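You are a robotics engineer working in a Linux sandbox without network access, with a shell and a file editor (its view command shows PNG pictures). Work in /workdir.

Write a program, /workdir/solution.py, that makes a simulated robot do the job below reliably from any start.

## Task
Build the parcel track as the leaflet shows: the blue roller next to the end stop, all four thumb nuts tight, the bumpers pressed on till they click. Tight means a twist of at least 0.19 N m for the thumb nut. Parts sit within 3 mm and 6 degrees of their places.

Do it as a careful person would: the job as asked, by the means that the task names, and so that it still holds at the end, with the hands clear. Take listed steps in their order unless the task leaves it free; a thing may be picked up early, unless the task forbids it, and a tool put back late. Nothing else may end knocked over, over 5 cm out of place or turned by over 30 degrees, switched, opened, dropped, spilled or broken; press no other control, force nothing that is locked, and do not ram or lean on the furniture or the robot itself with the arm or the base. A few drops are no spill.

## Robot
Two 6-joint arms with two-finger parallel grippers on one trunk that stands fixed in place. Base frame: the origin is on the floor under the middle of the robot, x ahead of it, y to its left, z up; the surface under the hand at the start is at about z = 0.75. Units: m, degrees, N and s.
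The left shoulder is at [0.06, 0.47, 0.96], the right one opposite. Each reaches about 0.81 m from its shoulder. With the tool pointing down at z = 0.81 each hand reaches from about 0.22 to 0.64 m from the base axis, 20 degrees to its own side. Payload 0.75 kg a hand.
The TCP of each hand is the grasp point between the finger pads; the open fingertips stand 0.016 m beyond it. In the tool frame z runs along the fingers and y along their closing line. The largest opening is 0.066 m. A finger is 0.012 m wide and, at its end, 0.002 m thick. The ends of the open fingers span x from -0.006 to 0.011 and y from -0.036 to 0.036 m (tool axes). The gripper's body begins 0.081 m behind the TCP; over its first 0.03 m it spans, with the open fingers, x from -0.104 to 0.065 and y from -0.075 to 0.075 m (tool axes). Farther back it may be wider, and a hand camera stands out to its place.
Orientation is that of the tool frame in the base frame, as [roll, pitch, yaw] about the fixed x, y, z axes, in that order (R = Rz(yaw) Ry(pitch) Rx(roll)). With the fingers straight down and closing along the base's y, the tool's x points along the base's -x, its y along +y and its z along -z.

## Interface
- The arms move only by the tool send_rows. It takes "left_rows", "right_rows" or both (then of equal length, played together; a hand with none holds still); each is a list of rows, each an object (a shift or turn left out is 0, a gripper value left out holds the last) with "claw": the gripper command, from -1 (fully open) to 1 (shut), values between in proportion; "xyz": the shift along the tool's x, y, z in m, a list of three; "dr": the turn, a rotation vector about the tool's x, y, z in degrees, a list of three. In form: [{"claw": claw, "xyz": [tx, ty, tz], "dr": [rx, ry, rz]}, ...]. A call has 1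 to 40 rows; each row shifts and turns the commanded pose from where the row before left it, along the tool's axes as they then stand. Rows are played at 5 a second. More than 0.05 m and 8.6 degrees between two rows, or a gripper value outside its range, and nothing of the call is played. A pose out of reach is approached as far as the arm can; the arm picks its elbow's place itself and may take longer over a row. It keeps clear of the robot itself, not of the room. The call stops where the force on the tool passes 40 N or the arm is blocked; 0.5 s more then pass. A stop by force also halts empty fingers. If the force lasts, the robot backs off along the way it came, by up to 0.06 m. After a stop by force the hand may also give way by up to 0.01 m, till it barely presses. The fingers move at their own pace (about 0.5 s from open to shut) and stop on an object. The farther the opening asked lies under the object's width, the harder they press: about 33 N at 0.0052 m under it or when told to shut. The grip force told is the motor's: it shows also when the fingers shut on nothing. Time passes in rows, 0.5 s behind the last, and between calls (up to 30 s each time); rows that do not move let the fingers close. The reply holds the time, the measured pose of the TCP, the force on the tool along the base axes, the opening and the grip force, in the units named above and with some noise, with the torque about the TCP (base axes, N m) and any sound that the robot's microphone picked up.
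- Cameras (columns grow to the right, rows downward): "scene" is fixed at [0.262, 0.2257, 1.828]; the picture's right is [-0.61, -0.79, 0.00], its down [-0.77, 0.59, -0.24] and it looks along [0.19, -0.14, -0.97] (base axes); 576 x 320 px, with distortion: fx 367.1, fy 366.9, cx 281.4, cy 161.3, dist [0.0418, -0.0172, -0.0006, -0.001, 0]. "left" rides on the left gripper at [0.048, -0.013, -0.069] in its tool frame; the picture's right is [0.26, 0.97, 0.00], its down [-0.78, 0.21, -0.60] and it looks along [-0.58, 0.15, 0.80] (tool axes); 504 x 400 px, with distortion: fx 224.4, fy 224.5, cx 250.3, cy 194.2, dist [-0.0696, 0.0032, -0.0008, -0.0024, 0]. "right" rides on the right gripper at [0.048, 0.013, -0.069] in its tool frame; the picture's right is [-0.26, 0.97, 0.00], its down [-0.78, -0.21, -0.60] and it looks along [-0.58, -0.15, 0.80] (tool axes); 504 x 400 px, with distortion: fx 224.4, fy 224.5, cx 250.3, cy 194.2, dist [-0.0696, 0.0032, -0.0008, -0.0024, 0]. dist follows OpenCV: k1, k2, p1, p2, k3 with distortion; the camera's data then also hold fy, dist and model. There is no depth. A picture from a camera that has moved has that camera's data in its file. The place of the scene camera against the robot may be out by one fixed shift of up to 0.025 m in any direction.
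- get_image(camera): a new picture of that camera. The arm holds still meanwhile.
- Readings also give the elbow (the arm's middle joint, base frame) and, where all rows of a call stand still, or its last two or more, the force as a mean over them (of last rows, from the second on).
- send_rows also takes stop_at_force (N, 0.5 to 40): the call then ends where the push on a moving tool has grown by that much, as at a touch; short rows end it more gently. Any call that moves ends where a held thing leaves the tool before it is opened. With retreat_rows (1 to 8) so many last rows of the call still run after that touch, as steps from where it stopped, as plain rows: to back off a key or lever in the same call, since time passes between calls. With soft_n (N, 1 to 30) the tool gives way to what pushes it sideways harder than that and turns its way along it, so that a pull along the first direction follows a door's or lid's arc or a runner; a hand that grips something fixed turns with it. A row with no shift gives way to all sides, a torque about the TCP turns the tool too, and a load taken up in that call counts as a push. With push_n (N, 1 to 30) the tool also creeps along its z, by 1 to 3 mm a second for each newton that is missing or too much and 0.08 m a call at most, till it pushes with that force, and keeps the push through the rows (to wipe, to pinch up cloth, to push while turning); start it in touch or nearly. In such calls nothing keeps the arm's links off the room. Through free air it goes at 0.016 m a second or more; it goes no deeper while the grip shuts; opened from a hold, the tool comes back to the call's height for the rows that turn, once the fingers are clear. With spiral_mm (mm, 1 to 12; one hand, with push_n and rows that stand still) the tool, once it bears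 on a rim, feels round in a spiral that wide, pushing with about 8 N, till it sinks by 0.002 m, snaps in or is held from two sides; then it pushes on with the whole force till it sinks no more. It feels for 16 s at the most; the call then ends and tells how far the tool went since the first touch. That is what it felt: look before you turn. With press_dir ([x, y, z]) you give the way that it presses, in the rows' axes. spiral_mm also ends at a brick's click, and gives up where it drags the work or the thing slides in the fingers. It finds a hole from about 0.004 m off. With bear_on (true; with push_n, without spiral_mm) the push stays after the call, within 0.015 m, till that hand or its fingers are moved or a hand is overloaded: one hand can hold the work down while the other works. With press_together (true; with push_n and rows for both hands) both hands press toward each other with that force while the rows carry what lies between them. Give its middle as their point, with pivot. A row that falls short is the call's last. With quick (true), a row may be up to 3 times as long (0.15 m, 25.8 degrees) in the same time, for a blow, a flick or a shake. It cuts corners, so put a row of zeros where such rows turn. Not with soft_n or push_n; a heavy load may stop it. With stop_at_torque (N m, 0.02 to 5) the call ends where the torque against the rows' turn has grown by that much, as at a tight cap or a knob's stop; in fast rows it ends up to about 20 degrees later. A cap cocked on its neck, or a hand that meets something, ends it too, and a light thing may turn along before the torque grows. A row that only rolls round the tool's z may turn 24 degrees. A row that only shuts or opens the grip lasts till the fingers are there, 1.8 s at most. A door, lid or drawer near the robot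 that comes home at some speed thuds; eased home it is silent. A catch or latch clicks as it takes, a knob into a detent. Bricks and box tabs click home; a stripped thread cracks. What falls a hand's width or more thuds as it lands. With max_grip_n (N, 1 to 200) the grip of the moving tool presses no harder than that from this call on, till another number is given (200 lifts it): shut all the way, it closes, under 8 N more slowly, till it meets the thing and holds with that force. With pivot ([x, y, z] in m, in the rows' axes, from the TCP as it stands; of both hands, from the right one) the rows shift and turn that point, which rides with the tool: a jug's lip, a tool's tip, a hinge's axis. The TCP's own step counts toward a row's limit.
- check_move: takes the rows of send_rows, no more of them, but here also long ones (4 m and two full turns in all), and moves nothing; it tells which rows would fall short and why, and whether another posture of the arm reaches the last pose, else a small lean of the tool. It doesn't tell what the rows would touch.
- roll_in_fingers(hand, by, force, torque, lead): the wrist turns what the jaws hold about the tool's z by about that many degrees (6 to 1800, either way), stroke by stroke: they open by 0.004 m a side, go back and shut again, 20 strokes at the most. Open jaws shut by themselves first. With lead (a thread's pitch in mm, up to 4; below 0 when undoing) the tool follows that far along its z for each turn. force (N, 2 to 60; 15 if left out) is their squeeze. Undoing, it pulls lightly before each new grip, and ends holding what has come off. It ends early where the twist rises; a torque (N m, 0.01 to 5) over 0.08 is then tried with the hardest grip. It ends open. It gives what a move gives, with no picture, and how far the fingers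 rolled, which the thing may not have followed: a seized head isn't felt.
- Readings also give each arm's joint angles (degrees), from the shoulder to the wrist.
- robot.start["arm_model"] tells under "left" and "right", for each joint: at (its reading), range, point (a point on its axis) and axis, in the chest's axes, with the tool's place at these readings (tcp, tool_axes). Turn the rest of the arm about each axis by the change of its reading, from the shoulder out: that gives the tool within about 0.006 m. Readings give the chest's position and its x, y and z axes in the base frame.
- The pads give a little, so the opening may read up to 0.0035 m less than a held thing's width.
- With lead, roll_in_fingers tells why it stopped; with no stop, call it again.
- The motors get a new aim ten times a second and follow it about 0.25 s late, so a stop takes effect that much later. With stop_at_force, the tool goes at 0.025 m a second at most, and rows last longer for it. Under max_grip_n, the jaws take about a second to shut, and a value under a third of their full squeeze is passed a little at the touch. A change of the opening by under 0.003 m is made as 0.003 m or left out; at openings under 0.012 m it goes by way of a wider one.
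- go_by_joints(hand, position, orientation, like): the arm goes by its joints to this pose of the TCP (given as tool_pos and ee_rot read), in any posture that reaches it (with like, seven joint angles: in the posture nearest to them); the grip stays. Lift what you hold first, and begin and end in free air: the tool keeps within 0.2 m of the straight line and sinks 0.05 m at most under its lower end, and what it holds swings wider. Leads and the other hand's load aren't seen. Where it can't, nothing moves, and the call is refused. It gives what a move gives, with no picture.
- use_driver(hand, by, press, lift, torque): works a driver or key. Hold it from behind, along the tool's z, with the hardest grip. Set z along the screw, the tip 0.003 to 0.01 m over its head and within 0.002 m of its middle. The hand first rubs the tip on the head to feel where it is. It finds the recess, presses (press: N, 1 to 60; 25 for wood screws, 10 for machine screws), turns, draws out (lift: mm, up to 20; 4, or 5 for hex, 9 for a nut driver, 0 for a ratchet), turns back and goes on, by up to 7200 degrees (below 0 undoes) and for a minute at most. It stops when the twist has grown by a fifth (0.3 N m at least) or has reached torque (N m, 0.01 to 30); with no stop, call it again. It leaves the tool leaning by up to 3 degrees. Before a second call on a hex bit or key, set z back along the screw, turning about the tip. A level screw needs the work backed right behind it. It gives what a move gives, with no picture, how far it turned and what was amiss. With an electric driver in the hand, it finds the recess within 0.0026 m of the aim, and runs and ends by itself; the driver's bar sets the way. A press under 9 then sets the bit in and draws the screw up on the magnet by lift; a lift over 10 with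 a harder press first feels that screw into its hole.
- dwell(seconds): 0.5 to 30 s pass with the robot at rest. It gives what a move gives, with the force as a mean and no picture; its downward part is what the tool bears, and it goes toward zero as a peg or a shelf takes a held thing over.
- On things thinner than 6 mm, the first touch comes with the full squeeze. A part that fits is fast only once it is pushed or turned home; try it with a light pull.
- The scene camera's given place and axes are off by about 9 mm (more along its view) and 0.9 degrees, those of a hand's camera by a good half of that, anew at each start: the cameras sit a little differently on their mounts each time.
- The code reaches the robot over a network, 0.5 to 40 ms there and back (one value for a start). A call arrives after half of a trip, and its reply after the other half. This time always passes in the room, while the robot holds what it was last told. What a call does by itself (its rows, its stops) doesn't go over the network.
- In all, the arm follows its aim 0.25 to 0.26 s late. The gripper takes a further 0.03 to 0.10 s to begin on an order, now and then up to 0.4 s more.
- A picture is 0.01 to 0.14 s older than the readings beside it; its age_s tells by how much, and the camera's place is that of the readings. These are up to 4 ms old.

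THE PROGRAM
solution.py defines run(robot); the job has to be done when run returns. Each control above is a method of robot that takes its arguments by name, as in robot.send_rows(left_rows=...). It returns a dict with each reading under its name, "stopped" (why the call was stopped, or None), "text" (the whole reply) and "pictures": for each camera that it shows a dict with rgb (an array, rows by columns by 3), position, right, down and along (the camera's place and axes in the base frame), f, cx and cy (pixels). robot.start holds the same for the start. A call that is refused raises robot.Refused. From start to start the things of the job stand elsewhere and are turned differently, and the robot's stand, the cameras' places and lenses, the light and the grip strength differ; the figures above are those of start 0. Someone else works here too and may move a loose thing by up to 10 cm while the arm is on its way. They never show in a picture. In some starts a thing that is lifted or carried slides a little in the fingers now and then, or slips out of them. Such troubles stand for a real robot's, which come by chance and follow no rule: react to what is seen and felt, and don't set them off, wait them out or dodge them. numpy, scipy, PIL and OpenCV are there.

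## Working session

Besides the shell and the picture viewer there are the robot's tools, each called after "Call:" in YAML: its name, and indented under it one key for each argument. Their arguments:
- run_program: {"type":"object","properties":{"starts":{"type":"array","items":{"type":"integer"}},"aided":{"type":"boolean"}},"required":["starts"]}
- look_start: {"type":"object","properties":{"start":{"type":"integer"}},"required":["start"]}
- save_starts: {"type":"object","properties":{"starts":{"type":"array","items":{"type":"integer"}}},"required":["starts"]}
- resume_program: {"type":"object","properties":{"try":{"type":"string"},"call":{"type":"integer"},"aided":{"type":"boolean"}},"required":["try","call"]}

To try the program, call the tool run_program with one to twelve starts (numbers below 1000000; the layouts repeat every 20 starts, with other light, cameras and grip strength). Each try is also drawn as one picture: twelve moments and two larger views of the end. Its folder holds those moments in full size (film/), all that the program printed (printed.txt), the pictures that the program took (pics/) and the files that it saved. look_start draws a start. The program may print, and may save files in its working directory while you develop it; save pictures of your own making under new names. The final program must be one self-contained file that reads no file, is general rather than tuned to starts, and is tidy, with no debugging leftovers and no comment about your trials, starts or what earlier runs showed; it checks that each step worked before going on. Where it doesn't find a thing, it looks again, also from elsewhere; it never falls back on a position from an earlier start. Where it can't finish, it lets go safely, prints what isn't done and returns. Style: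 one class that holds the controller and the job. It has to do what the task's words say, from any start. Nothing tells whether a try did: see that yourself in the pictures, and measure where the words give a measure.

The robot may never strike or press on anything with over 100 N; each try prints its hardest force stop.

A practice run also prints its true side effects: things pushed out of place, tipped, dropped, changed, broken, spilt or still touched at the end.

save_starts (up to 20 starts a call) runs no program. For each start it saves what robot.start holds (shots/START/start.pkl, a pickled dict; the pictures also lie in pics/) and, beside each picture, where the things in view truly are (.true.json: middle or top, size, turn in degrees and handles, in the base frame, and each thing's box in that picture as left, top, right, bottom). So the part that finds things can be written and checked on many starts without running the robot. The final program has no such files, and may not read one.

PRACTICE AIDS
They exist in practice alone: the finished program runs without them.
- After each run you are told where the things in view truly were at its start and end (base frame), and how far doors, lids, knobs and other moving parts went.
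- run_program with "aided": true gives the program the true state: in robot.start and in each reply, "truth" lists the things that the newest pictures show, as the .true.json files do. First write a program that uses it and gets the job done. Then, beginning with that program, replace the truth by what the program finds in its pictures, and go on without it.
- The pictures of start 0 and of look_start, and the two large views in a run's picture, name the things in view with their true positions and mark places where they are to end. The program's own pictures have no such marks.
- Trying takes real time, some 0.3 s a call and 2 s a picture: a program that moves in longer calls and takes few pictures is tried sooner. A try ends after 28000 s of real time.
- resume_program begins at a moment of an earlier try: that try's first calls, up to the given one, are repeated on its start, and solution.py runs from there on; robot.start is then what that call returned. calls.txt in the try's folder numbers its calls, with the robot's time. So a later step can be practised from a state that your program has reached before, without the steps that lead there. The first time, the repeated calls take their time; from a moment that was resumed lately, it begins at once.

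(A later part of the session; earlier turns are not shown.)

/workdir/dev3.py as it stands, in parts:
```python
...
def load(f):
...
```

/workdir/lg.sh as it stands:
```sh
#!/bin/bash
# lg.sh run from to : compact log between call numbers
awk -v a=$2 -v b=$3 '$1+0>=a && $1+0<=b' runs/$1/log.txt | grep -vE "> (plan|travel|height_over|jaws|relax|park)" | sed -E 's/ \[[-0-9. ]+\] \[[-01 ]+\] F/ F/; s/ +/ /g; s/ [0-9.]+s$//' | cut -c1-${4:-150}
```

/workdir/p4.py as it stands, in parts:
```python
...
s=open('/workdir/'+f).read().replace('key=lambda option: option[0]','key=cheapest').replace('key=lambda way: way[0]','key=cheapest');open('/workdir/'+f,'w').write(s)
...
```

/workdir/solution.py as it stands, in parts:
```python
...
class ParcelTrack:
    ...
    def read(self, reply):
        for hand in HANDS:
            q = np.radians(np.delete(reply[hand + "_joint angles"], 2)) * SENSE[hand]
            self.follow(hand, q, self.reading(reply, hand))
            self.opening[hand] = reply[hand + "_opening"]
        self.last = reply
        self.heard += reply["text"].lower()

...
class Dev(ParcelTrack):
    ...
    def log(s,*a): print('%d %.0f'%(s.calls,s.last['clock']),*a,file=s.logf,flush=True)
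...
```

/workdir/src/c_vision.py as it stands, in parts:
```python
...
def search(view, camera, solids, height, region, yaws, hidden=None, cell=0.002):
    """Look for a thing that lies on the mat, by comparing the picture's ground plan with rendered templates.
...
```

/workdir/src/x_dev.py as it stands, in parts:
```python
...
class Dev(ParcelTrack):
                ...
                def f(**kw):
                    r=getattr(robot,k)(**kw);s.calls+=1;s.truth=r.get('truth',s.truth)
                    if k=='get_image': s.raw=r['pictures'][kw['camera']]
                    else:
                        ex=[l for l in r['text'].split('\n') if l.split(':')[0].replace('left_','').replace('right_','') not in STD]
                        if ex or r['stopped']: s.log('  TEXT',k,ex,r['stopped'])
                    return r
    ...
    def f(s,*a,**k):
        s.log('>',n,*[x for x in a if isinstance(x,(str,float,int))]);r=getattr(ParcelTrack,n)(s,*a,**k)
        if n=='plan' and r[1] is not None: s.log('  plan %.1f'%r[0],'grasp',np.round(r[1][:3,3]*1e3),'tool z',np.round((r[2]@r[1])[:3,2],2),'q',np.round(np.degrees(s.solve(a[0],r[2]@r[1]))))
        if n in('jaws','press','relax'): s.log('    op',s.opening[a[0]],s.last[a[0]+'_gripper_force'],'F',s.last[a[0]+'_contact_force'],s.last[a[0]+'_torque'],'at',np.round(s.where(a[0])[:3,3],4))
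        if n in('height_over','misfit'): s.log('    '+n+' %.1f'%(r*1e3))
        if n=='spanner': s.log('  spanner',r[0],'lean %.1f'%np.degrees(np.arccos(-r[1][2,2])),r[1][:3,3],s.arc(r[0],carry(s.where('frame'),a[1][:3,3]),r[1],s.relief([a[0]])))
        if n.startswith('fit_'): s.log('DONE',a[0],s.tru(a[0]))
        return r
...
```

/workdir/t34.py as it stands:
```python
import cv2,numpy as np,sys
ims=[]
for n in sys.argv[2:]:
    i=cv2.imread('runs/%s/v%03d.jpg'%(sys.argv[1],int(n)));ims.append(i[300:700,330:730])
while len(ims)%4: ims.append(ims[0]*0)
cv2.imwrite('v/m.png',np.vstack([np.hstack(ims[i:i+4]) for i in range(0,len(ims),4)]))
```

```bash
cd /workdir; for r in 20 27 33 22; do echo "== $r"; grep -E "FAIL|DONE|spanner (l|r)|TEXT|SHIFTED" runs/019_start$r/log.txt | sed -E "s/'foot_top_z.*//; s/ +/ /g" | cut -c1-210 | awk '/SHIFTED/{n++; next} {print} END{print n" shifted"}'; done
```

```text
== 20
63 122 DONE steel 1 {'centre': [0.562, -0.033, 0.796], 'yaw': -90.0, 'tilt': 90, 
84 157 DONE steel 6 {'centre': [0.562, 0.014, 0.796], 'yaw': -90.0, 'tilt': 90, 
104 193 DONE steel 2 {'centre': [0.561, 0.06, 0.796], 'yaw': -90.0, 'tilt': 90, 
121 222 DONE steel 5 {'centre': [0.562, 0.106, 0.796], 'yaw': -90.0, 'tilt': 90, 
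139 254 DONE steel 4 {'centre': [0.56, 0.152, 0.796], 'yaw': -90.0, 'tilt': 90, 
156 283 DONE steel 3 {'centre': [0.561, 0.197, 0.796], 'yaw': -90.0, 'tilt': 90, 
189 356 DONE blue 1 {'centre': [0.562, -0.078, 0.796], 'yaw': 90.0, 'tilt': 90, 
206 381 DONE stop 1 {'centre': [0.559, -0.122, 0.809], 'yaw': -90.0, 'tilt': 0, 
239 448 DONE guide 1 {'centre': [0.637, 0.06, 0.811], 'yaw': -90.0, 'tilt': 0, 
294 522 DONE guide 2 {'centre': [0.485, 0.059, 0.811], 'yaw': -90.0, 'tilt': 0, 
294 522 spanner right lean 45.0 [-0.0046 0. 0.0113] (np.float64(2.7071233895415117), np.float64(-290.0), np.float64(-357.5))
520 944 DONE nut 1 {'centre': [0.637, -0.055, 0.827], 'yaw': 3.0, 'tilt': 0, 
520 944 spanner right lean 10.0 [0.0009 0. 0.0123] (np.float64(1.2161616447885506), np.float64(-235.0), np.float64(-385.0))
665 1248 DONE nut 3 {'centre': [0.485, -0.054, 0.827], 'yaw': 14.0, 'tilt': 0, 
665 1248 spanner left lean 35.0 [-0.0031 0. 0.0122] (np.float64(1.4513265723147182), np.float64(-330.0), np.float64(-445.0))
783 1438 FAIL 13 nut nut 2 does not take on its stud ['fit_nut', 'start_nut']
796 1469 spanner left lean 35.0 [-0.0031 0. 0.0122] (np.float64(1.4436168862053578), np.float64(-330.0), np.float64(-445.0))
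1026 1883 DONE nut 4 {'centre': [0.635, 0.176, 0.827], 'yaw': 11.0, 'tilt': 0, 
1026 1883 spanner left lean 0.0 [0.0025 0. 0.012 ] (np.float64(1.0630933261308513), np.float64(-327.5), np.float64(-477.5))
1185 2215 DONE nut 2 {'centre': [0.483, 0.176, 0.827], 'yaw': 172.0, 'tilt': 0, 
1234 2304 TEXT send_rows ['heard: snap'] None
1235 2307 FAIL 15 bumper bumper 1 does not click ['fit_bumper']
1239 2312 TEXT send_rows ['stops so far: 1', 'stopped in row 4 (left hand): the arm was blocked; the commanded pose is now the measured one'] stopped in row 4 (left hand): the arm was blocked; the commanded pos
6 shifted
== 27
59 113 DONE steel 3 {'centre': [0.461, -0.087, 0.796], 'yaw': -90.0, 'tilt': 90, 
97 167 DONE steel 2 {'centre': [0.461, -0.04, 0.796], 'yaw': -90.0, 'tilt': 90, 
98 167 TEXT send_rows ["left hand out of reach, approached as far as the arm can: row 17 (row 17: the arm would meet the robot's body; short by 0.012 m and 1.0 degrees)"] None
99 172 TEXT send_rows ["left hand out of reach, approached as far as the arm can: row 1 (row 1: the arm would meet the robot's body; short by 0.007 m and 0.0 degrees)"] None
100 173 FAIL 3 steel steel 1 is not where it was ['fit_long', 'fetch', 'pick']
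129 226 DONE steel 5 {'centre': [0.461, 0.006, 0.796], 'yaw': -90.0, 'tilt': 90, 
130 226 TEXT send_rows ["left hand out of reach, approached as far as the arm can: row 15 (row 15: the arm would meet the robot's body; short by 0.007 m and 1.0 degrees)"] None
131 230 TEXT send_rows ["left hand out of reach, approached as far as the arm can: row 3 (row 3: the arm would meet the robot's body; short by 0.009 m and 1.0 degrees)"] None
132 231 FAIL 4 steel steel 1 is not where it was ['fit_long', 'fetch', 'pick']
140 244 TEXT send_rows ["left hand out of reach, approached as far as the arm can: row 20 (row 20: the arm would meet the robot's body; short by 0.004 m and 1.0 degrees)"] None
141 253 TEXT send_rows ["left hand out of reach, approached as far as the arm can: row 1 (row 1: the arm would meet the robot's body; short by 0.008 m and 2.0 degrees)"] None
143 253 TEXT send_rows ["left hand out of reach, approached as far as the arm can: row 1 (row 1: the arm would meet the robot's body; short by 0.007 m and 2.0 degrees)"] None
144 255 TEXT send_rows ["left hand out of reach, approached as far as the arm can: row 1 (row 1: the arm would meet the robot's body; short by 0.008 m and 2.0 degrees)"] None
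146 255 TEXT send_rows ["left hand out of reach, approached as far as the arm can: row 1 (row 1: the arm would meet the robot's body; short by 0.007 m and 2.0 degrees)"] None
147 257 TEXT send_rows ["left hand out of reach, approached as far as the arm can: row 1 (row 1: the arm would meet the robot's body; short by 0.008 m and 2.0 degrees)"] None
149 257 TEXT send_rows ["left hand out of reach, approached as far as the arm can: row 1 (row 1: the arm would meet the robot's body; short by 0.008 m and 2.0 degrees)"] None
150 259 TEXT send_rows ["left hand out of reach, approached as far as the arm can: row 3 (row 3: the arm would meet the robot's body; short by 0.008 m and 2.0 degrees)"] None
151 260 TEXT send_rows ["left hand out of reach, approached as far as the arm can: row 1 (row 1: the arm would meet the robot's body; short by 0.004 m and 1.0 degrees)"] None
152 261 TEXT send_rows ["left hand out of reach, approached as far as the arm can: row 1 (row 1: the arm would meet the robot's body; short by 0.006 m and 1.0 degrees)"] None
153 262 TEXT send_rows ["left hand out of reach, approached as far as the arm can: row 1 (row 1: the arm would meet the robot's body; short by 0.004 m and 1.0 degrees)"] None
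154 262 TEXT send_rows ["left hand out of reach, approached as far as the arm can: row 1 (row 1: the arm would meet the robot's body; short by 0.005 m and 1.0 degrees)"] None
155 263 TEXT send_rows ["left hand out of reach, approached as far as the arm can: row 1 (row 1: the arm would meet the robot's body; short by 0.004 m and 1.0 degrees)"] None
156 264 TEXT send_rows ["left hand out of reach, approached as far as the arm can: row 1 (row 1: the arm would meet the robot's body; short by 0.006 m and 1.0 degrees)"] None
157 264 TEXT send_rows ["left hand out of reach, approached as far as the arm can: row 1 (row 1: the arm would meet the robot's body; short by 0.004 m and 1.0 degrees)"] None
158 265 TEXT send_rows ["left hand out of reach, approached as far as the arm can: row 1 (row 1: the arm would meet the robot's body; short by 0.005 m and 1.0 degrees)"] None
159 266 TEXT send_rows ["left hand out of reach, approached as far as the arm can: row 1 (row 1: the arm would meet the robot's body; short by 0.004 m and 1.0 degrees)"] None
160 267 TEXT send_rows ["left hand out of reach, approached as far as the arm can: row 1 (row 1: the arm would meet the robot's body; short by 0.005 m and 1.0 degrees)"] None
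161 267 TEXT send_rows ["left hand out of reach, approached as far as the arm can: row 1 (row 1: the arm would meet the robot's body; short by 0.005 m and 1.0 degrees)"] None
162 268 TEXT send_rows ["left hand out of reach, approached as far as the arm can: row 1 (row 1: the arm would meet the robot's body; short by 0.009 m and 1.0 degrees)"] None
163 269 TEXT send_rows ["left hand out of reach, approached as far as the arm can: row 1 (row 1: the arm would meet the robot's body; short by 0.005 m and 1.0 degrees)"] None
164 270 TEXT send_rows ["left hand out of reach, approached as far as the arm can: row 1 (row 1: the arm would meet the robot's body; short by 0.009 m and 1.0 degrees)"] None
165 270 TEXT send_rows ["left hand out of reach, approached as far as the arm can: row 1 (row 1: the arm would meet the robot's body; short by 0.005 m and 1.0 degrees)"] None
166 271 TEXT send_rows ["left hand out of reach, approached as far as the arm can: row 1 (row 1: the arm would meet the robot's body; short by 0.009 m and 1.0 degrees)"] None
167 272 TEXT send_rows ["left hand out of reach, approached as far as the arm can: row 1 (row 1: the arm would meet the robot's body; short by 0.006 m and 1.0 degrees)"] None
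168 272 TEXT send_rows ["left hand out of reach, approached as far as the arm can: row 1 (row 1: the arm would meet the robot's body; short by 0.008 m and 1.0 degrees)"] None
171 276 TEXT send_rows ["left hand out of reach, approached as far as the arm can: row 3 (row 3: the arm would meet the robot's body; short by 0.007 m and 2.0 degrees)"] None
172 277 TEXT send_rows ["left hand out of reach, approached as far as the arm can: row 1 (row 1: the arm would meet the robot's body; short by 0.004 m and 1.0 degrees)"] None
172 278 FAIL 4 steel the grip on steel 1 failed ['fit_long', 'fetch', 'pick', 'grip']
204 335 DONE steel 6 {'centre': [0.461, 0.052, 0.796], 'yaw': -90.0, 'tilt': 90, 
205 335 TEXT send_rows ["left hand out of reach, approached as far as the arm can: row 14 (row 14: the arm would meet the robot's body; short by 0.004 m and 0.0 degrees)"] None
206 339 TEXT send_rows ["left hand out of reach, approached as far as the arm can: row 2 (row 2: the arm would meet the robot's body; short by 0.003 m and 0.0 degrees)"] None
207 340 FAIL 5 steel steel 1 is not where it was ['fit_long', 'fetch', 'pick']
215 353 TEXT send_rows ["left hand out of reach, approached as far as the arm can: row 20 (row 20: the arm would meet the robot's body; short by 0.006 m and 2.0 degrees)"] None
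216 362 TEXT send_rows ["left hand out of reach, approached as far as the arm can: row 1 (row 1: the arm would meet the robot's body; short by 0.007 m and 3.0 degrees)"] None
218 362 TEXT send_rows ["left hand out of reach, approached as far as the arm can: row 1 (row 1: the arm would meet the robot's body; short by 0.005 m and 2.0 degrees)"] None
219 364 TEXT send_rows ["left hand out of reach, approached as far as the arm can: row 1 (row 1: the arm would meet the robot's body; short by 0.007 m and 2.0 degrees)"] None
221 364 TEXT send_rows ["left hand out of reach, approached as far as the arm can: row 1 (row 1: the arm would meet the robot's body; short by 0.007 m and 2.0 degrees)"] None
222 366 TEXT send_rows ["left hand out of reach, approached as far as the arm can: row 1 (row 1: the arm would meet the robot's body; short by 0.007 m and 2.0 degrees)"] None
224 366 TEXT send_rows ["left hand out of reach, approached as far as the arm can: row 1 (row 1: the arm would meet the robot's body; short by 0.008 m and 2.0 degrees)"] None
225 368 TEXT send_rows ["left hand out of reach, approached as far as the arm can: row 3 (row 3: the arm would meet the robot's body; short by 0.007 m and 2.0 degrees)"] None
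226 369 TEXT send_rows ["left hand out of reach, approached as far as the arm can: row 1 (row 1: the arm would meet the robot's body; short by 0.004 m and 1.0 degrees)"] None
227 370 TEXT send_rows ["left hand out of reach, approached as far as the arm can: row 1 (row 1: the arm would meet the robot's body; short by 0.005 m and 1.0 degrees)"] None
228 370 TEXT send_rows ["left hand out of reach, approached as far as the arm can: row 1 (row 1: the arm would meet the robot's body; short by 0.005 m and 1.0 degrees)"] None
229 371 TEXT send_rows ["left hand out of reach, approached as far as the arm can: row 1 (row 1: the arm would meet the robot's body; short by 0.005 m and 1.0 degrees)"] None
230 372 TEXT send_rows ["left hand out of reach, approached as far as the arm can: row 1 (row 1: the arm would meet the robot's body; short by 0.004 m and 1.0 degrees)"] None
231 373 TEXT send_rows ["left hand out of reach, approached as far as the arm can: row 1 (row 1: the arm would meet the robot's body; short by 0.004 m and 1.0 degrees)"] None
232 374 TEXT send_rows ["left hand out of reach, approached as far as the arm can: row 1 (row 1: the arm would meet the robot's body; short by 0.004 m and 1.0 degrees)"] None
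233 374 TEXT send_rows ["left hand out of reach, approached as far as the arm can: row 1 (row 1: the arm would meet the robot's body; short by 0.005 m and 1.0 degrees)"] None
234 375 TEXT send_rows ["left hand out of reach, approached as far as the arm can: row 1 (row 1: the arm would meet the robot's body; short by 0.006 m and 1.0 degrees)"] None
235 376 TEXT send_rows ["left hand out of reach, approached as far as the arm can: row 1 (row 1: the arm would meet the robot's body; short by 0.005 m and 1.0 degrees)"] None
236 376 TEXT send_rows ["left hand out of reach, approached as far as the arm can: row 1 (row 1: the arm would meet the robot's body; short by 0.005 m and 1.0 degrees)"] None
237 377 TEXT send_rows ["left hand out of reach, approached as far as the arm can: row 1 (row 1: the arm would meet the robot's body; short by 0.008 m and 1.0 degrees)"] None
238 378 TEXT send_rows ["left hand out of reach, approached as far as the arm can: row 1 (row 1: the arm would meet the robot's body; short by 0.005 m and 1.0 degrees)"] None
239 379 TEXT send_rows ["left hand out of reach, approached as far as the arm can: row 1 (row 1: the arm would meet the robot's body; short by 0.008 m and 1.0 degrees)"] None
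240 379 TEXT send_rows ["left hand out of reach, approached as far as the arm can: row 1 (row 1: the arm would meet the robot's body; short by 0.005 m and 1.0 degrees)"] None
241 380 TEXT send_rows ["left hand out of reach, approached as far as the arm can: row 1 (row 1: the arm would meet the robot's body; short by 0.009 m and 1.0 degrees)"] None
242 381 TEXT send_rows ["left hand out of reach, approached as far as the arm can: row 1 (row 1: the arm would meet the robot's body; short by 0.004 m and 1.0 degrees)"] None
243 382 TEXT send_rows ["left hand out of reach, approached as far as the arm can: row 1 (row 1: the arm would meet the robot's body; short by 0.008 m and 1.0 degrees)"] None
246 385 TEXT send_rows ["left hand out of reach, approached as far as the arm can: row 2 (row 2: the arm would meet the robot's body; short by 0.007 m and 2.0 degrees)"] None
247 386 TEXT send_rows ["left hand out of reach, approached as far as the arm can: row 1 (row 1: the arm would meet the robot's body; short by 0.003 m and 1.0 degrees)"] None
247 386 FAIL 5 steel the grip on steel 1 failed ['fit_long', 'fetch', 'pick', 'grip']
255 398 TEXT send_rows ['stops so far: 1', "stopped in row 21 (left hand): the arm was blocked (arm near the robot's body); the commanded pose is now the measured one"] stopped in row 21 (left hand): the arm wa
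255 407 FAIL 5 steel the left arm was stopped: stopped in row 21 (left hand): the arm was blocked (arm near the robot's body); the commanded pose is now the measured one ['fit_long', 'fetch', 'pick', 'travel', 
256 407 TEXT send_rows ['stops so far: 1'] None
257 408 TEXT send_rows ['stops so far: 1'] None
258 409 TEXT send_rows ['stops so far: 1'] None
259 411 TEXT send_rows ['stops so far: 1'] None
260 417 TEXT send_rows ['stops so far: 1'] None
261 418 TEXT send_rows ['stops so far: 1'] None
263 419 TEXT send_rows ["left hand out of reach, approached as far as the arm can: row 20 (row 20: the arm would meet the robot's body; short by 0.003 m and 1.0 degrees)", 'stops so far: 1'] None
264 427 TEXT send_rows ["left hand out of reach, approached as far as the arm can: row 1 (row 1: the arm would meet the robot's body; short by 0.006 m and 2.0 degrees)", 'stops so far: 1'] None
266 428 TEXT send_rows ["left hand out of reach, approached as far as the arm can: row 1 (row 1: the arm would meet the robot's body; short by 0.005 m and 2.0 degrees)", 'stops so far: 1'] None
267 429 TEXT send_rows ["left hand out of reach, approached as far as the arm can: row 1 (row 1: the arm would meet the robot's body; short by 0.008 m and 2.0 degrees)", 'stops so far: 1'] None
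269 430 TEXT send_rows ["left hand out of reach, approached as far as the arm can: row 1 (row 1: the arm would meet the robot's body; short by 0.007 m and 2.0 degrees)", 'stops so far: 1'] None
270 431 TEXT send_rows ["left hand out of reach, approached as far as the arm can: row 1 (row 1: the arm would meet the robot's body; short by 0.008 m and 2.0 degrees)", 'stops so far: 1'] None
272 432 TEXT send_rows ["left hand out of reach, approached as far as the arm can: row 1 (row 1: the arm would meet the robot's body; short by 0.007 m and 2.0 degrees)", 'stops so far: 1'] None
273 434 TEXT send_rows ["left hand out of reach, approached as far as the arm can: row 3 (row 3: the arm would meet the robot's body; short by 0.008 m and 2.0 degrees)", 'stops so far: 1'] None
274 435 TEXT send_rows ["left hand out of reach, approached as far as the arm can: row 1 (row 1: the arm would meet the robot's body; short by 0.004 m and 1.0 degrees)", 'stops so far: 1'] None
275 436 TEXT send_rows ["left hand out of reach, approached as far as the arm can: row 1 (row 1: the arm would meet the robot's body; short by 0.005 m and 1.0 degrees)", 'stops so far: 1'] None
276 436 TEXT send_rows ["left hand out of reach, approached as far as the arm can: row 1 (row 1: the arm would meet the robot's body; short by 0.005 m and 1.0 degrees)", 'stops so far: 1'] None
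277 437 TEXT send_rows ["left hand out of reach, approached as far as the arm can: row 1 (row 1: the arm would meet the robot's body; short by 0.006 m and 1.0 degrees)", 'stops so far: 1'] None
278 438 TEXT send_rows ["left hand out of reach, approached as far as the arm can: row 1 (row 1: the arm would meet the robot's body; short by 0.004 m and 1.0 degrees)", 'stops so far: 1'] None
279 438 TEXT send_rows ["left hand out of reach, approached as far as the arm can: row 1 (row 1: the arm would meet the robot's body; short by 0.005 m and 1.0 degrees)", 'stops so far: 1'] None
280 439 TEXT send_rows ["left hand out of reach, approached as far as the arm can: row 1 (row 1: the arm would meet the robot's body; short by 0.004 m and 1.0 degrees)", 'stops so far: 1'] None
281 440 TEXT send_rows ["left hand out of reach, approached as far as the arm can: row 1 (row 1: the arm would meet the robot's body; short by 0.005 m and 1.0 degrees)", 'stops so far: 1'] None
282 441 TEXT send_rows ["left hand out of reach, approached as far as the arm can: row 1 (row 1: the arm would meet the robot's body; short by 0.004 m and 1.0 degrees)", 'stops so far: 1'] None
283 441 TEXT send_rows ["left hand out of reach, approached as far as the arm can: row 1 (row 1: the arm would meet the robot's body; short by 0.004 m and 1.0 degrees)", 'stops so far: 1'] None
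284 442 TEXT send_rows ["left hand out of reach, approached as far as the arm can: row 1 (row 1: the arm would meet the robot's body; short by 0.005 m and 1.0 degrees)", 'stops so far: 1'] None
285 443 TEXT send_rows ["left hand out of reach, approached as far as the arm can: row 1 (row 1: the arm would meet the robot's body; short by 0.009 m and 1.0 degrees)", 'stops so far: 1'] None
286 444 TEXT send_rows ["left hand out of reach, approached as far as the arm can: row 1 (row 1: the arm would meet the robot's body; short by 0.006 m and 1.0 degrees)", 'stops so far: 1'] None
287 444 TEXT send_rows ["left hand out of reach, approached as far as the arm can: row 1 (row 1: the arm would meet the robot's body; short by 0.01 m and 1.0 degrees)", 'stops so far: 1'] None
288 445 TEXT send_rows ["left hand out of reach, approached as far as the arm can: row 1 (row 1: the arm would meet the robot's body; short by 0.005 m and 1.0 degrees)", 'stops so far: 1'] None
289 446 TEXT send_rows ["left hand out of reach, approached as far as the arm can: row 1 (row 1: the arm would meet the robot's body; short by 0.009 m and 1.0 degrees)", 'stops so far: 1'] None
290 446 TEXT send_rows ["left hand out of reach, approached as far as the arm can: row 1 (row 1: the arm would meet the robot's body; short by 0.005 m and 1.0 degrees)", 'stops so far: 1'] None
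291 447 TEXT send_rows ["left hand out of reach, approached as far as the arm can: row 1 (row 1: the arm would meet the robot's body; short by 0.008 m and 1.0 degrees)", 'stops so far: 1'] None
292 448 TEXT send_rows ['stops so far: 1'] None
293 449 TEXT send_rows ['stops so far: 1'] None
294 451 TEXT send_rows ["left hand out of reach, approached as far as the arm can: row 3 (row 3: the arm would meet the robot's body; short by 0.006 m and 2.0 degrees)", 'stops so far: 1'] None
295 452 TEXT send_rows ["left hand out of reach, approached as far as the arm can: row 1 (row 1: the arm would meet the robot's body; short by 0.004 m and 1.0 degrees)", 'stops so far: 1'] None
295 452 FAIL 5 steel the grip on steel 1 failed ['fit_long', 'fetch', 'pick', 'grip']
8 shifted
== 33
54 107 DONE steel 1 {'centre': [0.611, 0.014, 0.796], 'yaw': -90.0, 'tilt': 90, 
73 140 DONE steel 5 {'centre': [0.611, 0.06, 0.796], 'yaw': -90.0, 'tilt': 90, 
94 174 DONE steel 2 {'centre': [0.611, 0.105, 0.796], 'yaw': -90.0, 'tilt': 90, 
114 207 DONE steel 3 {'centre': [0.611, 0.151, 0.796], 'yaw': -90.0, 'tilt': 90, 
132 239 DONE steel 6 {'centre': [0.612, 0.197, 0.796], 'yaw': -90.0, 'tilt': 90, 
174 320 DONE steel 4 {'centre': [0.611, -0.032, 0.796], 'yaw': -90.0, 'tilt': 90, 
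212 406 FAIL 7 blue blue 1 does not sit in its place ['fit_long', 'confirm']
221 429 FAIL 7 blue blue 1 is not where it was ['fit_long', 'fetch', 'pick']
230 449 FAIL 7 blue blue 1 is not where it was ['fit_long', 'fetch', 'pick']
239 469 FAIL 7 blue blue 1 is not where it was ['fit_long', 'fetch', 'pick']
248 489 FAIL 7 blue blue 1 is not where it was ['fit_long', 'fetch', 'pick']
257 510 FAIL 7 blue blue 1 is not where it was ['fit_long', 'fetch', 'pick']
3 shifted
== 22
57 108 DONE steel 2 {'centre': [0.611, 0.006, 0.796], 'yaw': -90.0, 'tilt': 90, 
78 146 DONE steel 6 {'centre': [0.611, 0.052, 0.796], 'yaw': -90.0, 'tilt': 90, 
95 177 DONE steel 1 {'centre': [0.611, 0.097, 0.796], 'yaw': -90.0, 'tilt': 90, 
128 248 DONE steel 3 {'centre': [0.611, -0.04, 0.796], 'yaw': -90.0, 'tilt': 90, 
164 327 DONE steel 4 {'centre': [0.611, -0.086, 0.796], 'yaw': -90.0, 'tilt': 90, 
200 406 DONE steel 5 {'centre': [0.612, -0.131, 0.796], 'yaw': -90.0, 'tilt': 90, 
236 485 DONE blue 1 {'centre': [0.612, -0.177, 0.796], 'yaw': -90.0, 'tilt': 90, 
253 510 DONE stop 1 {'centre': [0.611, -0.222, 0.809], 'yaw': -90.0, 'tilt': 0, 
274 561 FAIL 9 guide the right hand cannot bring guide 1 to its place ['fit_long', 'thread', 'line_up']
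1 shifted
```

```bash
cd /workdir && ls -l --time-style=full-iso runs/019_start*/{solution.py,log.txt,film.png,v001.jpg} | awk '{print $6,$7,$9}' | cut -c1-80; cat > sm.py <<'E'
#!/usr/bin/env python3
# compact summary of runs: sm.py 019 [start...]
import sys,glob,re
for d in sorted(glob.glob('/workdir/runs/%s_start*'%sys.argv[1])):
    st=d.split('start')[-1]
    if sys.argv[2:] and st not in sys.argv[2:]: continue
    L=open(d+'/log.txt').read().split('\n');out=[];cnt={};last=0
    for l in L:
        w=l.split()
        if len(w)<3: continue
        if w[2]=='DONE': out.append('%s%s@%s'%(w[3][:2],w[4],w[0]))
        elif w[2]=='FAIL': out.append('\n   FAIL@%s %s\n   '%(w[0],' '.join(w[3:])[:150].replace("'","")))
        elif w[2]=='TEXT':
            t=re.sub(r"'stops so far: \d+',? ?",'',l.split('TEXT',1)[1]);t=re.sub(r'[-\d.]+','#',t)
            if '[]' in t and 'None' in t: continue
            t=re.sub(r'.*\(row #: (.*?);.*',r'\1',t)[:90];cnt.setdefault(t,[]).append(w[0])
        elif 'SHIFTED' in l: cnt.setdefault('shifted',[]).append(w[0]+w[4][:2])
        elif w[2]=='BELIEVE': cnt.setdefault('believe',[]).append(w[0])
    print('==',st,' '.join(out))
    for k,v in cnt.items():
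        if k=='believe': v=[x for x in v if int(x)>3]
        if v: print('    *',k.strip(),len(v),' '.join(v[:8]))
E
chmod +x sm.py; sed -n '/^1222 /,/^1239 /p' runs/019_start20/log.txt | grep -vE "> (plan|travel|height_over|jaws|relax|park)" | sed -E 's/ \[[-0-9. ]+\] \[[-01 ]+\] F/ F/; s/ +/ /g' | cut -c1-150 | tail -32
```

```text
1970-01-01 00:00:00.000000000 runs/019_start20/film.png
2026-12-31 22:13:55.463112254 runs/019_start20/log.txt
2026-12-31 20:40:41.310552980 runs/019_start20/solution.py
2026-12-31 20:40:47.211196261 runs/019_start20/v001.jpg
1970-01-01 00:00:00.000000000 runs/019_start22/film.png
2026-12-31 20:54:50.488403479 runs/019_start22/log.txt
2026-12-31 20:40:40.621950358 runs/019_start22/solution.py
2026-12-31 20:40:46.583476822 runs/019_start22/v001.jpg
1970-01-01 00:00:00.000000000 runs/019_start27/film.png
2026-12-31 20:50:18.578900650 runs/019_start27/log.txt
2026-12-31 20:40:41.383406542 runs/019_start27/solution.py
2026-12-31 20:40:47.516670199 runs/019_start27/v001.jpg
1970-01-01 00:00:00.000000000 runs/019_start33/film.png
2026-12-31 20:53:21.789372076 runs/019_start33/log.txt
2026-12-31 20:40:40.929782428 runs/019_start33/solution.py
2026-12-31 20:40:46.888139599 runs/019_start33/v001.jpg
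1223 2292 drive l 3 [0.5 0.2 0.3|-0.1 -0.1 -0.1] F [-14.2, 4.1, -1.0]
1224 2293 drive l 1 [-0.0 0.3 -0.6|0.1 0.0 0.1] F [-0.1, -0.3, 2.3]
1225 2294 drive l 3 [1.0 -0.7 5.1|-0.5 -0.1 0.2] F [4.5, -0.9, 10.0]
1226 2294 v172 l frame ok 0.57 30 [0.4 -0.3 0.2|-0.1 -0.1 0.0] far 0.4 0.1s
1226 2294 v172 l bumper 1 ok 0.47 44 [-0.1 0.1 0.0|2.1 1.3 -0.0] far 1.3 [-0.3 3.2 0.2] 0.2s
1226 2294 height_over 14.4
1227 2296 drive l 3 [-0.3 0.9 -1.8|-0.2 0.2 -0.1] F [10.7, -3.4, -2.5]
1228 2297 drive l 1 [-0.1 0.0 -1.4|-0.1 0.0 0.0] F [16.8, -4.0, -2.2]
1229 2299 drive l 3 [-0.2 0.4 -0.3|0.3 0.1 0.2] F [-3.2, 2.9, 4.0]
1230 2299 v173 l frame ok 0.42 17 [-0.0 -0.5 0.6|-0.1 0.0 0.0] far 0.5 0.1s
1230 2299 v173 l bumper 1 ok 0.48 43 [-0.0 -0.0 -0.1|0.3 0.2 -0.0] far 0.4 [-0. 2.5 -0.5] 0.2s
1230 2299 height_over 8.4
1230 2299 > press left 8
1231 2301 op 0.0264 33.3 F [-5.2, 0.7, 11.2] [-0.26, -0.29, 0.05] at [0.6347 0.2479 0.836 ]
1231 2301 > press left 14
1232 2302 op 0.0259 32.9 F [8.4, -2.7, 11.0] [-0.04, -0.13, 0.01] at [0.6328 0.2509 0.8267]
1232 2302 > press left 20
1233 2304 op 0.0259 33.2 F [15.6, -6.4, 23.5] [-0.22, 0.11, 0.01] at [0.6328 0.2508 0.8263]
1233 2304 > press left 26
1234 2304 TEXT send_rows ['heard: snap'] None
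1234 2305 op 0.0257 33.1 F [5.7, -3.4, 24.2] [-0.22, -0.12, -0.01] at [0.6314 0.2531 0.8205]
1234 2305 > press left 32
1235 2307 op 0.0259 32.9 F [14.8, -7.5, 34.5] [-0.2, -0.16, 0.12] at [0.6313 0.2532 0.82 ]
1235 2307 FAIL 15 bumper bumper 1 does not click ['fit_bumper']
1235 2307 > let_go
1236 2308 op 0.0259 33.2 F [1.7, 0.5, -1.7] [0.06, 0.41, -0.05] at [0.631 0.2528 0.8205]
1237 2310 BELIEVE left [-0.1 2.2 1.4 0.3 -0.3 0.1]
1238 2312 BELIEVE left [-0.2 2.2 -0.4 0.3 0.8 0.2]
1238 2312 drive l 5 [-5.9 0.6 -22.2|1.1 2.4 -0.5] F [18.8, -6.3, -27.4]
1238 2312 drive l 6 [-5.9 0.6 -22.2|1.1 2.4 -0.5] F [18.8, -6.3, -27.4]
1238 2312 > set_down left bumper 1
1239 2312 TEXT send_rows ['stops so far: 1', 'stopped in row 4 (left hand): the arm was blocked; the commanded pose is now the measured one'] stopped 
```

```bash
cd /workdir && awk '$1>=294 && $1<=1185' runs/019_start20/log.txt | grep -E " tw |NUT|DONE" | sed -E "s/'foot_top_z[^}]*//; s/ +/ /g; s/'(centre|yaw|tilt)': //g" | awk '/ tw /{ if ($6>1950) printf "%s@%s ", $4,$6; next} /NUT/{ if ($NF>1700) print "\n"$0; next} {print "\n"$0}' | grep -v '^$' | cut -c1-420
```

```text
294 522 DONE guide 2 {[0.485, 0.059, 0.811], -90.0, 0, }
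463 858 NUT {[0.637, -0.055, 0.828], -75.0, 0, } 1867.5
-0.10@1958 -0.10@1965 -0.20@1972 -0.19@1980 -0.11@1988 -0.09@1995 0.17@2002 0.09@2010 0.08@2018 -0.04@2025 0.10@2032 -0.03@2040 -0.04@2048 -0.15@2055 -0.16@2062 
502 916 NUT {[0.637, -0.055, 0.827], 80.0, 0, } 2070.0
-0.13@2070 -0.09@2078 -0.19@2085 -0.22@2092 -0.27@2100 -0.24@2108 -0.21@2115 -0.13@2122 -0.13@2130 0.06@2138 0.13@2145 0.15@2152 
520 944 DONE nut 1 {[0.637, -0.055, 0.827], 3.0, 0, }
612 1168 NUT {[0.485, -0.054, 0.828], -10.0, 0, } 1844.999999999999
-0.01@1956 -0.05@1963 -0.01@1971 0.02@1979 0.09@1987 -0.03@1995 0.10@2003 0.00@2011 0.02@2019 -0.02@2027 -0.00@2034 0.03@2042 -0.06@2050 -0.01@2058 -0.02@2066 -0.04@2074 0.00@2082 0.08@2090 -0.05@2098 0.00@2106 -0.02@2113 0.03@2121 0.10@2129 0.09@2137 
657 1236 NUT {[0.485, -0.054, 0.827], 51.0, 0, } 2144.9999999999995
0.03@2145 0.14@2153 0.20@2161 0.27@2169 0.34@2177 
665 1248 DONE nut 3 {[0.485, -0.054, 0.827], 14.0, 0, }
976 1811 NUT {[0.636, 0.176, 0.828], -57.0, 0, } 1885.000000000001
-0.15@1954 -0.09@1962 -0.13@1969 -0.21@1977 -0.15@1985 -0.15@1992 0.08@2000 0.13@2008 0.04@2015 -0.05@2023 -0.10@2031 -0.14@2038 -0.12@2046 -0.17@2054 -0.15@2061 -0.23@2069 -0.16@2077 -0.23@2084 -0.18@2092 -0.09@2100 -0.08@2107 
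1013 1865 NUT {[0.636, 0.176, 0.827], 75.0, 0, } 2115.0000000000005
-0.08@2115 -0.05@2123 0.00@2130 -0.02@2138 -0.01@2146 0.00@2153 0.03@2161 0.19@2169 0.30@2176 
1026 1883 DONE nut 4 {[0.635, 0.176, 0.827], 11.0, 0, }
1133 2138 NUT {[0.483, 0.176, 0.828], 138.0, 0, } 1844.999999999999
0.00@1956 0.04@1963 0.04@1971 0.03@1979 0.06@1987 0.07@1995 0.03@2003 0.04@2011 0.09@2019 -0.01@2027 0.02@2034 0.07@2042 -0.00@2050 0.04@2058 0.03@2066 -0.00@2074 0.02@2082 0.05@2090 0.06@2098 0.03@2106 0.05@2113 0.05@2121 0.02@2129 0.08@2137 
1178 2204 NUT {[0.483, 0.176, 0.827], -162.0, 0, } 2144.9999999999995
0.17@2145 0.20@2153 0.34@2161 0.46@2169 
1185 2215 DONE nut 2 {[0.483, 0.176, 0.827], 172.0, 0, }
```

```bash
cd /workdir && cat > t39.py <<'E'
import re,sys,numpy as np
np.set_printoptions(precision=2,suppress=True,linewidth=200)
rows=[]
for l in open('runs/019_start20/log.txt'):
    m=re.search(r'^(\d+) .* tw (\S+) turned (\d+) (\[.*?\]) (\[.*?\]) (\S+)',l)
    if m: rows.append((int(m[1]),float(m[2]),int(m[3]),eval(m[4]),eval(m[5]),float(m[6])))
for a,b in((294,520),(796,1026)):
    R=[r for r in rows if a<r[0]<=b and r[2]>1600];st=[[]]
    for p,r in zip([R[0]]+R,R):
        if r[0]-p[0]>1: st.append([])
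        st[-1].append(r)
    for name,f in(('tz',lambda r:r[3][2]),('op',lambda r:r[5]*100)):
        for S in st: print(name,S[0][2],' '.join('%5.2f'%f(r) for r in S))
    print()
E
python3 t39.py; ./lg.sh 019_start20 700 735 130 | grep -v "frame ok"
```

```text
tz 1665  0.16  0.10  0.09  0.04 -0.04  0.06  0.08  0.09  0.13
tz 1732  0.14  0.10  0.08  0.08 -0.01  0.09  0.10  0.13  0.15
tz 1800  0.17  0.08  0.04  0.07  0.02  0.07  0.09  0.06  0.16
tz 1868  0.12  0.14  0.12  0.01 -0.01  0.04  0.15  0.13  0.14
tz 1935 -0.08  0.14  0.13  0.06 -0.07  0.07  0.12  0.16  0.13
tz 2002  0.15  0.11  0.02  0.00  0.01  0.10  0.10  0.12  0.12
tz 2070  0.13  0.14  0.08 -0.03 -0.02  0.11  0.20  0.22  0.26
tz 2138  0.26  0.30  0.33
op 1665  2.47  2.47  2.47  2.47  2.47  2.47  2.47  2.47  2.47
op 1732  2.45  2.45  2.45  2.45  2.45  2.45  2.45  2.45  2.45
op 1800  2.45  2.42  2.42  2.42  2.42  2.42  2.42  2.42  2.42
op 1868  2.47  2.47  2.47  2.47  2.47  2.47  2.47  2.47  2.47
op 1935  2.47  2.47  2.47  2.47  2.47  2.47  2.47  2.47  2.47
op 2002  2.45  2.45  2.45  2.45  2.45  2.45  2.42  2.42  2.45
op 2070  2.45  2.45  2.45  2.45  2.45  2.45  2.45  2.45  2.42
op 2138  2.42  2.42  2.42

tz 1655  0.16  0.13  0.09  0.04  0.11  0.01  0.02  0.01  0.06  0.07  0.11  0.12  0.14  0.14  0.19
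tz 1770  0.17  0.08  0.15  0.15  0.05  0.06  0.03  0.02  0.05  0.09  0.11  0.11  0.13  0.15  0.15
tz 1885  0.17  0.14  0.10  0.07  0.07  0.07  0.03  0.05  0.06  0.10  0.11  0.12  0.11  0.13  0.14
tz 2000  0.11  0.11  0.06  0.11  0.08  0.07  0.04  0.02  0.04  0.07  0.07  0.11  0.10  0.11  0.21
tz 2115  0.16  0.13  0.14  0.13  0.19  0.23  0.24  0.32  0.42
op 1655  2.47  2.47  2.47  2.47  2.47  2.47  2.47  2.47  2.47  2.47  2.47  2.47  2.47  2.47  2.47
op 1770  2.47  2.47  2.47  2.47  2.47  2.47  2.47  2.47  2.47  2.47  2.47  2.47  2.47  2.47  2.47
op 1885  2.47  2.47  2.47  2.47  2.47  2.47  2.47  2.47  2.47  2.47  2.47  2.47  2.47  2.47  2.47
op 2000  2.45  2.45  2.45  2.45  2.45  2.45  2.45  2.45  2.45  2.45  2.45  2.45  2.45  2.45  2.45
op 2115  2.42  2.42  2.42  2.42  2.42  2.42  2.42  2.42  2.45

700 1321 drive l 2 [0.1 0.4 1.7|0.2 -0.1 -0.1] F [-0.3, -0.3, -5.8]
701 1322 drive l 2 [-0.3 0.2 1.5|0.0 0.0 -0.1] F [-0.1, -0.3, -5.1]
702 1325 drive l 7 [0.1 0.0 -0.6|0.0 0.0 0.1] F [-13.1, 9.7, 0.6]
703 1325 v114 l nut 2 ok 0.70 55 [0.0 0.0 0.0|0.1 -0.1 -0.0] far 0.1 [ 4.8 3.5 -1.2]
704 1327 drive l 4 [1.8 -1.4 4.9|-0.2 -0.6 -0.2] F [-11.8, 8.5, 4.1]
705 1329 drive l 7 [1.5 -2.6 5.2|-0.2 -0.6 0.1] F [10.5, -7.2, -1.5]
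706 1330 drive l 2 [1.5 1.7 1.5|-0.0 -0.1 0.0] F [0.2, -0.8, -5.4]
707 1332 drive l 2 [1.3 -0.1 1.9|0.1 -0.1 -0.0] F [0.3, 0.0, -5.4]
708 1334 drive l 7 [-0.9 -0.0 -0.4|-0.2 0.1 -0.1] F [-12.9, 10.0, 0.6]
709 1334 v115 l nut 2 ok 0.72 57 [0.0 0.1 -0.0|0.0 0.0 0.0] far 0.4 [ 5.5 3.8 -1.9]
710 1335 drive l 1 [0.4 0.2 0.3|0.1 -0.2 -0.0] F [-13.4, 9.6, 1.1]
711 1337 drive l 4 [1.3 -0.1 4.4|0.2 -0.3 -0.0] F [-0.4, -1.4, 6.3]
712 1340 drive l 7 [2.1 -1.2 4.8|-0.4 -0.7 -0.0] F [12.4, -7.5, -2.8]
713 1341 drive l 2 [2.2 -0.2 2.0|0.2 -0.2 0.0] F [3.0, -1.3, -5.6]
714 1342 drive l 2 [1.3 -0.9 1.8|0.0 0.0 -0.1] F [0.8, -0.6, -4.6]
715 1345 drive l 7 [0.8 0.9 -0.5|0.0 0.0 -0.0] F [-12.9, 11.1, 0.2]
716 1345 v116 l nut 2 ok 0.71 56 [-0.0 0.0 0.1|0.0 -0.0 -0.0] far 0.3 [ 5.3 2.9 -0.7]
717 1346 drive l 1 [-0.9 1.2 -1.4|0.3 0.1 0.2] F [16.0, -12.6, -1.7]
718 1347 drive l 1 [2.9 -2.6 9.3|-0.4 -0.9 -0.2] F [-5.5, 4.7, -2.7]
719 1348 drive l 3 [0.3 -1.0 -4.9|0.2 0.3 -0.2] F [-5.4, 3.2, 1.3]
720 1349 drive l 1 [0.7 0.2 -3.0|-0.0 0.1 -0.2] F [13.8, -10.4, -3.3]
721 1351 drive l 3 [1.5 -0.1 4.5|0.4 -0.9 -0.1] F [7.8, -6.2, 9.4]
722 1353 drive l 7 [1.6 -0.5 4.8|-0.4 -0.6 0.3] F [11.6, -7.4, -1.2]
723 1354 drive l 2 [-0.0 -0.1 1.0|-0.4 -0.0 -0.1] F [3.6, -2.6, -4.2]
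724 1356 drive l 2 [-1.0 1.1 -1.1|0.2 0.3 0.1] F [0.7, -0.6, -4.7]
725 1358 drive l 7 [-0.5 0.6 -0.6|-0.1 0.1 -0.1] F [-12.8, 10.7, 0.0]
726 1358 v117 l nut 2 ok 0.69 54 [0.0 0.0 0.0|0.1 -0.1 -0.0] far 0.2 [ 5.3 3. -1.6]
727 1360 drive l 1 [-0.4 -0.0 0.2|0.1 -0.1 0.2] F [-13.1, 10.4, -0.2]
728 1361 drive l 4 [0.3 -0.5 4.6|0.2 -0.4 -0.1] F [-13.2, 9.7, 4.9]
729 1364 drive l 7 [0.1 -1.3 4.9|-0.5 -0.6 0.4] F [11.1, -7.3, -1.7]
730 1365 drive l 2 [1.2 2.3 2.0|-0.2 -0.2 0.3] F [3.3, -1.2, -4.1]
731 1366 drive l 2 [-0.8 -0.3 0.1|-0.2 0.2 -0.0] F [0.2, -0.3, -4.9]
732 1369 drive l 7 [-0.0 0.3 -0.0|0.2 0.1 0.1] F [-12.4, 10.7, 0.6]
733 1369 v118 l nut 2 ok 0.67 51 [0.0 0.0 0.1|0.0 -0.0 0.0] far 0.2 [ 5.2 3.7 -1.6]
734 1370 drive l 1 [0.8 0.3 -1.7|0.3 0.0 0.0] F [16.7, -12.6, -2.1]
735 1372 drive l 3 [1.1 0.3 4.1|-0.0 -0.6 -0.1] F [-1.1, -0.2, 5.9]
```

```bash
cd /workdir && cat > t40.py <<'E'
import pickle,sys,numpy as np
np.set_printoptions(precision=1,suppress=True,linewidth=200)
for n in sys.argv[2:]:
    d=pickle.load(open('runs/%s/v%03d.pkl'%(sys.argv[1],int(n)),'rb'));B=d['bodies'];F=B['frame']['pose']
    print(n,'frame',F[:3,3]*1e3,'yaw %.2f'%np.degrees(np.arctan2(F[1,0],F[0,0])),[(t['name'][-3:],t['centre'],t['tilt']) for t in d['truth'] if t['name'] in('thumb nut','side guide') and t['centre'][2]>.8 and t['centre'][1]>0],d['state']['held'])
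E
python3 t40.py 019_start20 111 112 113 114 115 116 117 118 119 120 121 122 123 131 132 133| cut -c1-220; grep -E "v1(1[0-9]|2[0-3]|3[0-3]) l frame" runs/019_start20/log.txt | cut -c1-100; python3 t34.py 019_start20 111 112 115 131
```

```text
111 frame [562.7  61.1 804.2] yaw -0.07 [('ide', [0.638, 0.061, 0.811], 0), ('ide', [0.486, 0.06, 0.811], 0), ('nut', [0.64, 0.177, 0.853], 0)] {'left': 'nut 2', 'right': None}
112 frame [562.5  61.1 804.2] yaw -0.04 [('ide', [0.638, 0.061, 0.811], 0), ('ide', [0.486, 0.06, 0.811], 0), ('nut', [0.633, 0.172, 0.842], 0)] {'left': 'nut 2', 'right': None}
113 frame [562.5  61.1 804.2] yaw -0.03 [('ide', [0.638, 0.061, 0.811], 0), ('ide', [0.486, 0.06, 0.811], 0), ('nut', [0.633, 0.172, 0.842], 0)] {'left': 'nut 2', 'right': None}
114 frame [562.4  61.2 804.2] yaw -0.01 [('ide', [0.638, 0.061, 0.811], 0), ('ide', [0.486, 0.06, 0.811], 0), ('nut', [0.633, 0.172, 0.843], 0)] {'left': 'nut 2', 'right': None}
115 frame [562.4  61.3 804.2] yaw 0.00 [('ide', [0.638, 0.061, 0.811], 0), ('ide', [0.486, 0.06, 0.811], 0), ('nut', [0.632, 0.171, 0.843], 0)] {'left': 'nut 2', 'right': None}
116 frame [562.3  61.3 804.2] yaw 0.01 [('ide', [0.638, 0.061, 0.811], 0), ('ide', [0.486, 0.06, 0.811], 0), ('nut', [0.634, 0.174, 0.842], 0)] {'left': 'nut 2', 'right': None}
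117 frame [562.3  61.4 804.2] yaw 0.02 [('ide', [0.638, 0.061, 0.811], 0), ('ide', [0.486, 0.06, 0.811], 0), ('nut', [0.631, 0.173, 0.843], 0)] {'left': 'nut 2', 'right': None}
118 frame [562.3  61.4 804.2] yaw 0.02 [('ide', [0.638, 0.061, 0.811], 0), ('ide', [0.486, 0.06, 0.811], 0), ('nut', [0.634, 0.172, 0.843], 1)] {'left': 'nut 2', 'right': None}
119 frame [562.3  61.4 804.2] yaw 0.02 [('ide', [0.638, 0.061, 0.811], 0), ('ide', [0.486, 0.06, 0.811], 0), ('nut', [0.631, 0.174, 0.843], 0)] {'left': 'nut 2', 'right': None}
120 frame [562.3  61.4 804.2] yaw 0.02 [('ide', [0.638, 0.061, 0.811], 0), ('ide', [0.486, 0.06, 0.811], 0), ('nut', [0.632, 0.171, 0.842], 1)] {'left': 'nut 2', 'right': None}
121 frame [562.3  61.4 804.2] yaw 0.02 [('ide', [0.638, 0.061, 0.811], 0), ('ide', [0.486, 0.06, 0.811], 0), ('nut', [0.634, 0.172, 0.842], 1)] {'left': 'nut 2', 'right': None}
122 frame [562.3  61.4 804.2] yaw 0.02 [('ide', [0.638, 0.061, 0.811], 0), ('ide', [0.486, 0.06, 0.811], 0), ('nut', [0.63, 0.173, 0.843], 1)] {'left': 'nut 2', 'right': None}
123 frame [562.3  61.4 804.2] yaw 0.02 [('ide', [0.638, 0.061, 0.811], 0), ('ide', [0.486, 0.06, 0.811], 0), ('nut', [0.633, 0.17, 0.841], 1)] {'left': 'nut 2', 'right': None}
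131 frame [562.5  60.3 804.2] yaw 0.02 [('ide', [0.638, 0.061, 0.811], 0), ('ide', [0.486, 0.06, 0.811], 0), ('nut', [0.633, 0.173, 0.843], 0)] {'left': 'nut 4', 'right': None}
132 frame [562.5  60.3 804.2] yaw 0.02 [('ide', [0.638, 0.061, 0.811], 0), ('ide', [0.486, 0.06, 0.811], 0), ('nut', [0.632, 0.173, 0.841], 0)] {'left': 'nut 4', 'right': None}
133 frame [562.5  60.3 804.2] yaw 0.02 [('ide', [0.638, 0.061, 0.811], 0), ('ide', [0.486, 0.06, 0.811], 0), ('nut', [0.633, 0.173, 0.843], 0)] {'left': 'nut 4', 'right': None}
681 1289   v110 l frame ok 0.57 86 [2.5 0.3 0.8|0.1 -0.2 -0.1] far 1.7   0.2s
689 1304   v111 l frame ok 0.69 89 [-1.4 0.3 -0.3|0.3 0.2 0.0] far 1.2   0.1s
691 1306   v112 l frame ok 0.76 90 [0.1 0.2 -0.0|-0.0 0.0 0.1] far 0.7   0.1s
697 1315   v113 l frame ok 0.71 85 [-0.2 1.2 -0.4|0.2 0.1 0.1] far 0.8   0.1s
703 1325   v114 l frame ok 0.69 90 [0.0 1.5 -1.1|0.2 0.1 0.0] far 0.9   0.1s
709 1334   v115 l frame ok 0.75 90 [-0.3 0.9 -0.6|0.2 0.1 0.1] far 0.6   0.1s
716 1345   v116 l frame ok 0.64 84 [0.1 1.1 -0.6|0.1 0.1 0.1] far 0.8   0.1s
726 1358   v117 l frame ok 0.70 86 [-0.1 0.8 -0.8|0.2 0.1 -0.0] far 0.5   0.1s
733 1369   v118 l frame ok 0.65 84 [-0.5 0.3 -0.2|0.2 0.1 -0.1] far 0.6   0.1s
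740 1379   v119 l frame ok 0.70 92 [0.1 1.1 -0.7|0.2 0.0 0.0] far 0.7   0.1s
749 1391   v120 l frame ok 0.74 92 [-0.3 0.5 -0.3|0.1 0.1 -0.1] far 0.4   0.1s
759 1405   v121 l frame ok 0.67 81 [-0.6 0.3 -0.3|0.2 0.1 -0.1] far 0.6   0.1s
768 1417   v122 l frame ok 0.71 89 [-0.3 0.4 -0.3|0.1 0.1 -0.0] far 0.4   0.1s
775 1427   v123 l frame ok 0.76 88 [-0.1 0.5 -0.2|0.1 0.0 -0.0] far 0.3   0.1s
811 1501   v130 l frame ok 0.78 85 [0.1 0.3 -0.0|0.0 -0.0 -0.0] far 0.4   0.1s
818 1511   v131 l frame ok 0.66 87 [0.2 0.8 -0.5|0.1 0.1 0.1] far 0.7   0.1s
826 1523   v132 l frame ok 0.73 86 [0.0 0.7 -0.4|0.1 0.1 0.0] far 0.5   0.1s
833 1533   v133 l frame ok 0.68 84 [-0.3 0.4 -0.5|0.1 0.0 -0.1] far 0.4   0.1s
```

View /workdir/runs/019_start20/v115.jpg

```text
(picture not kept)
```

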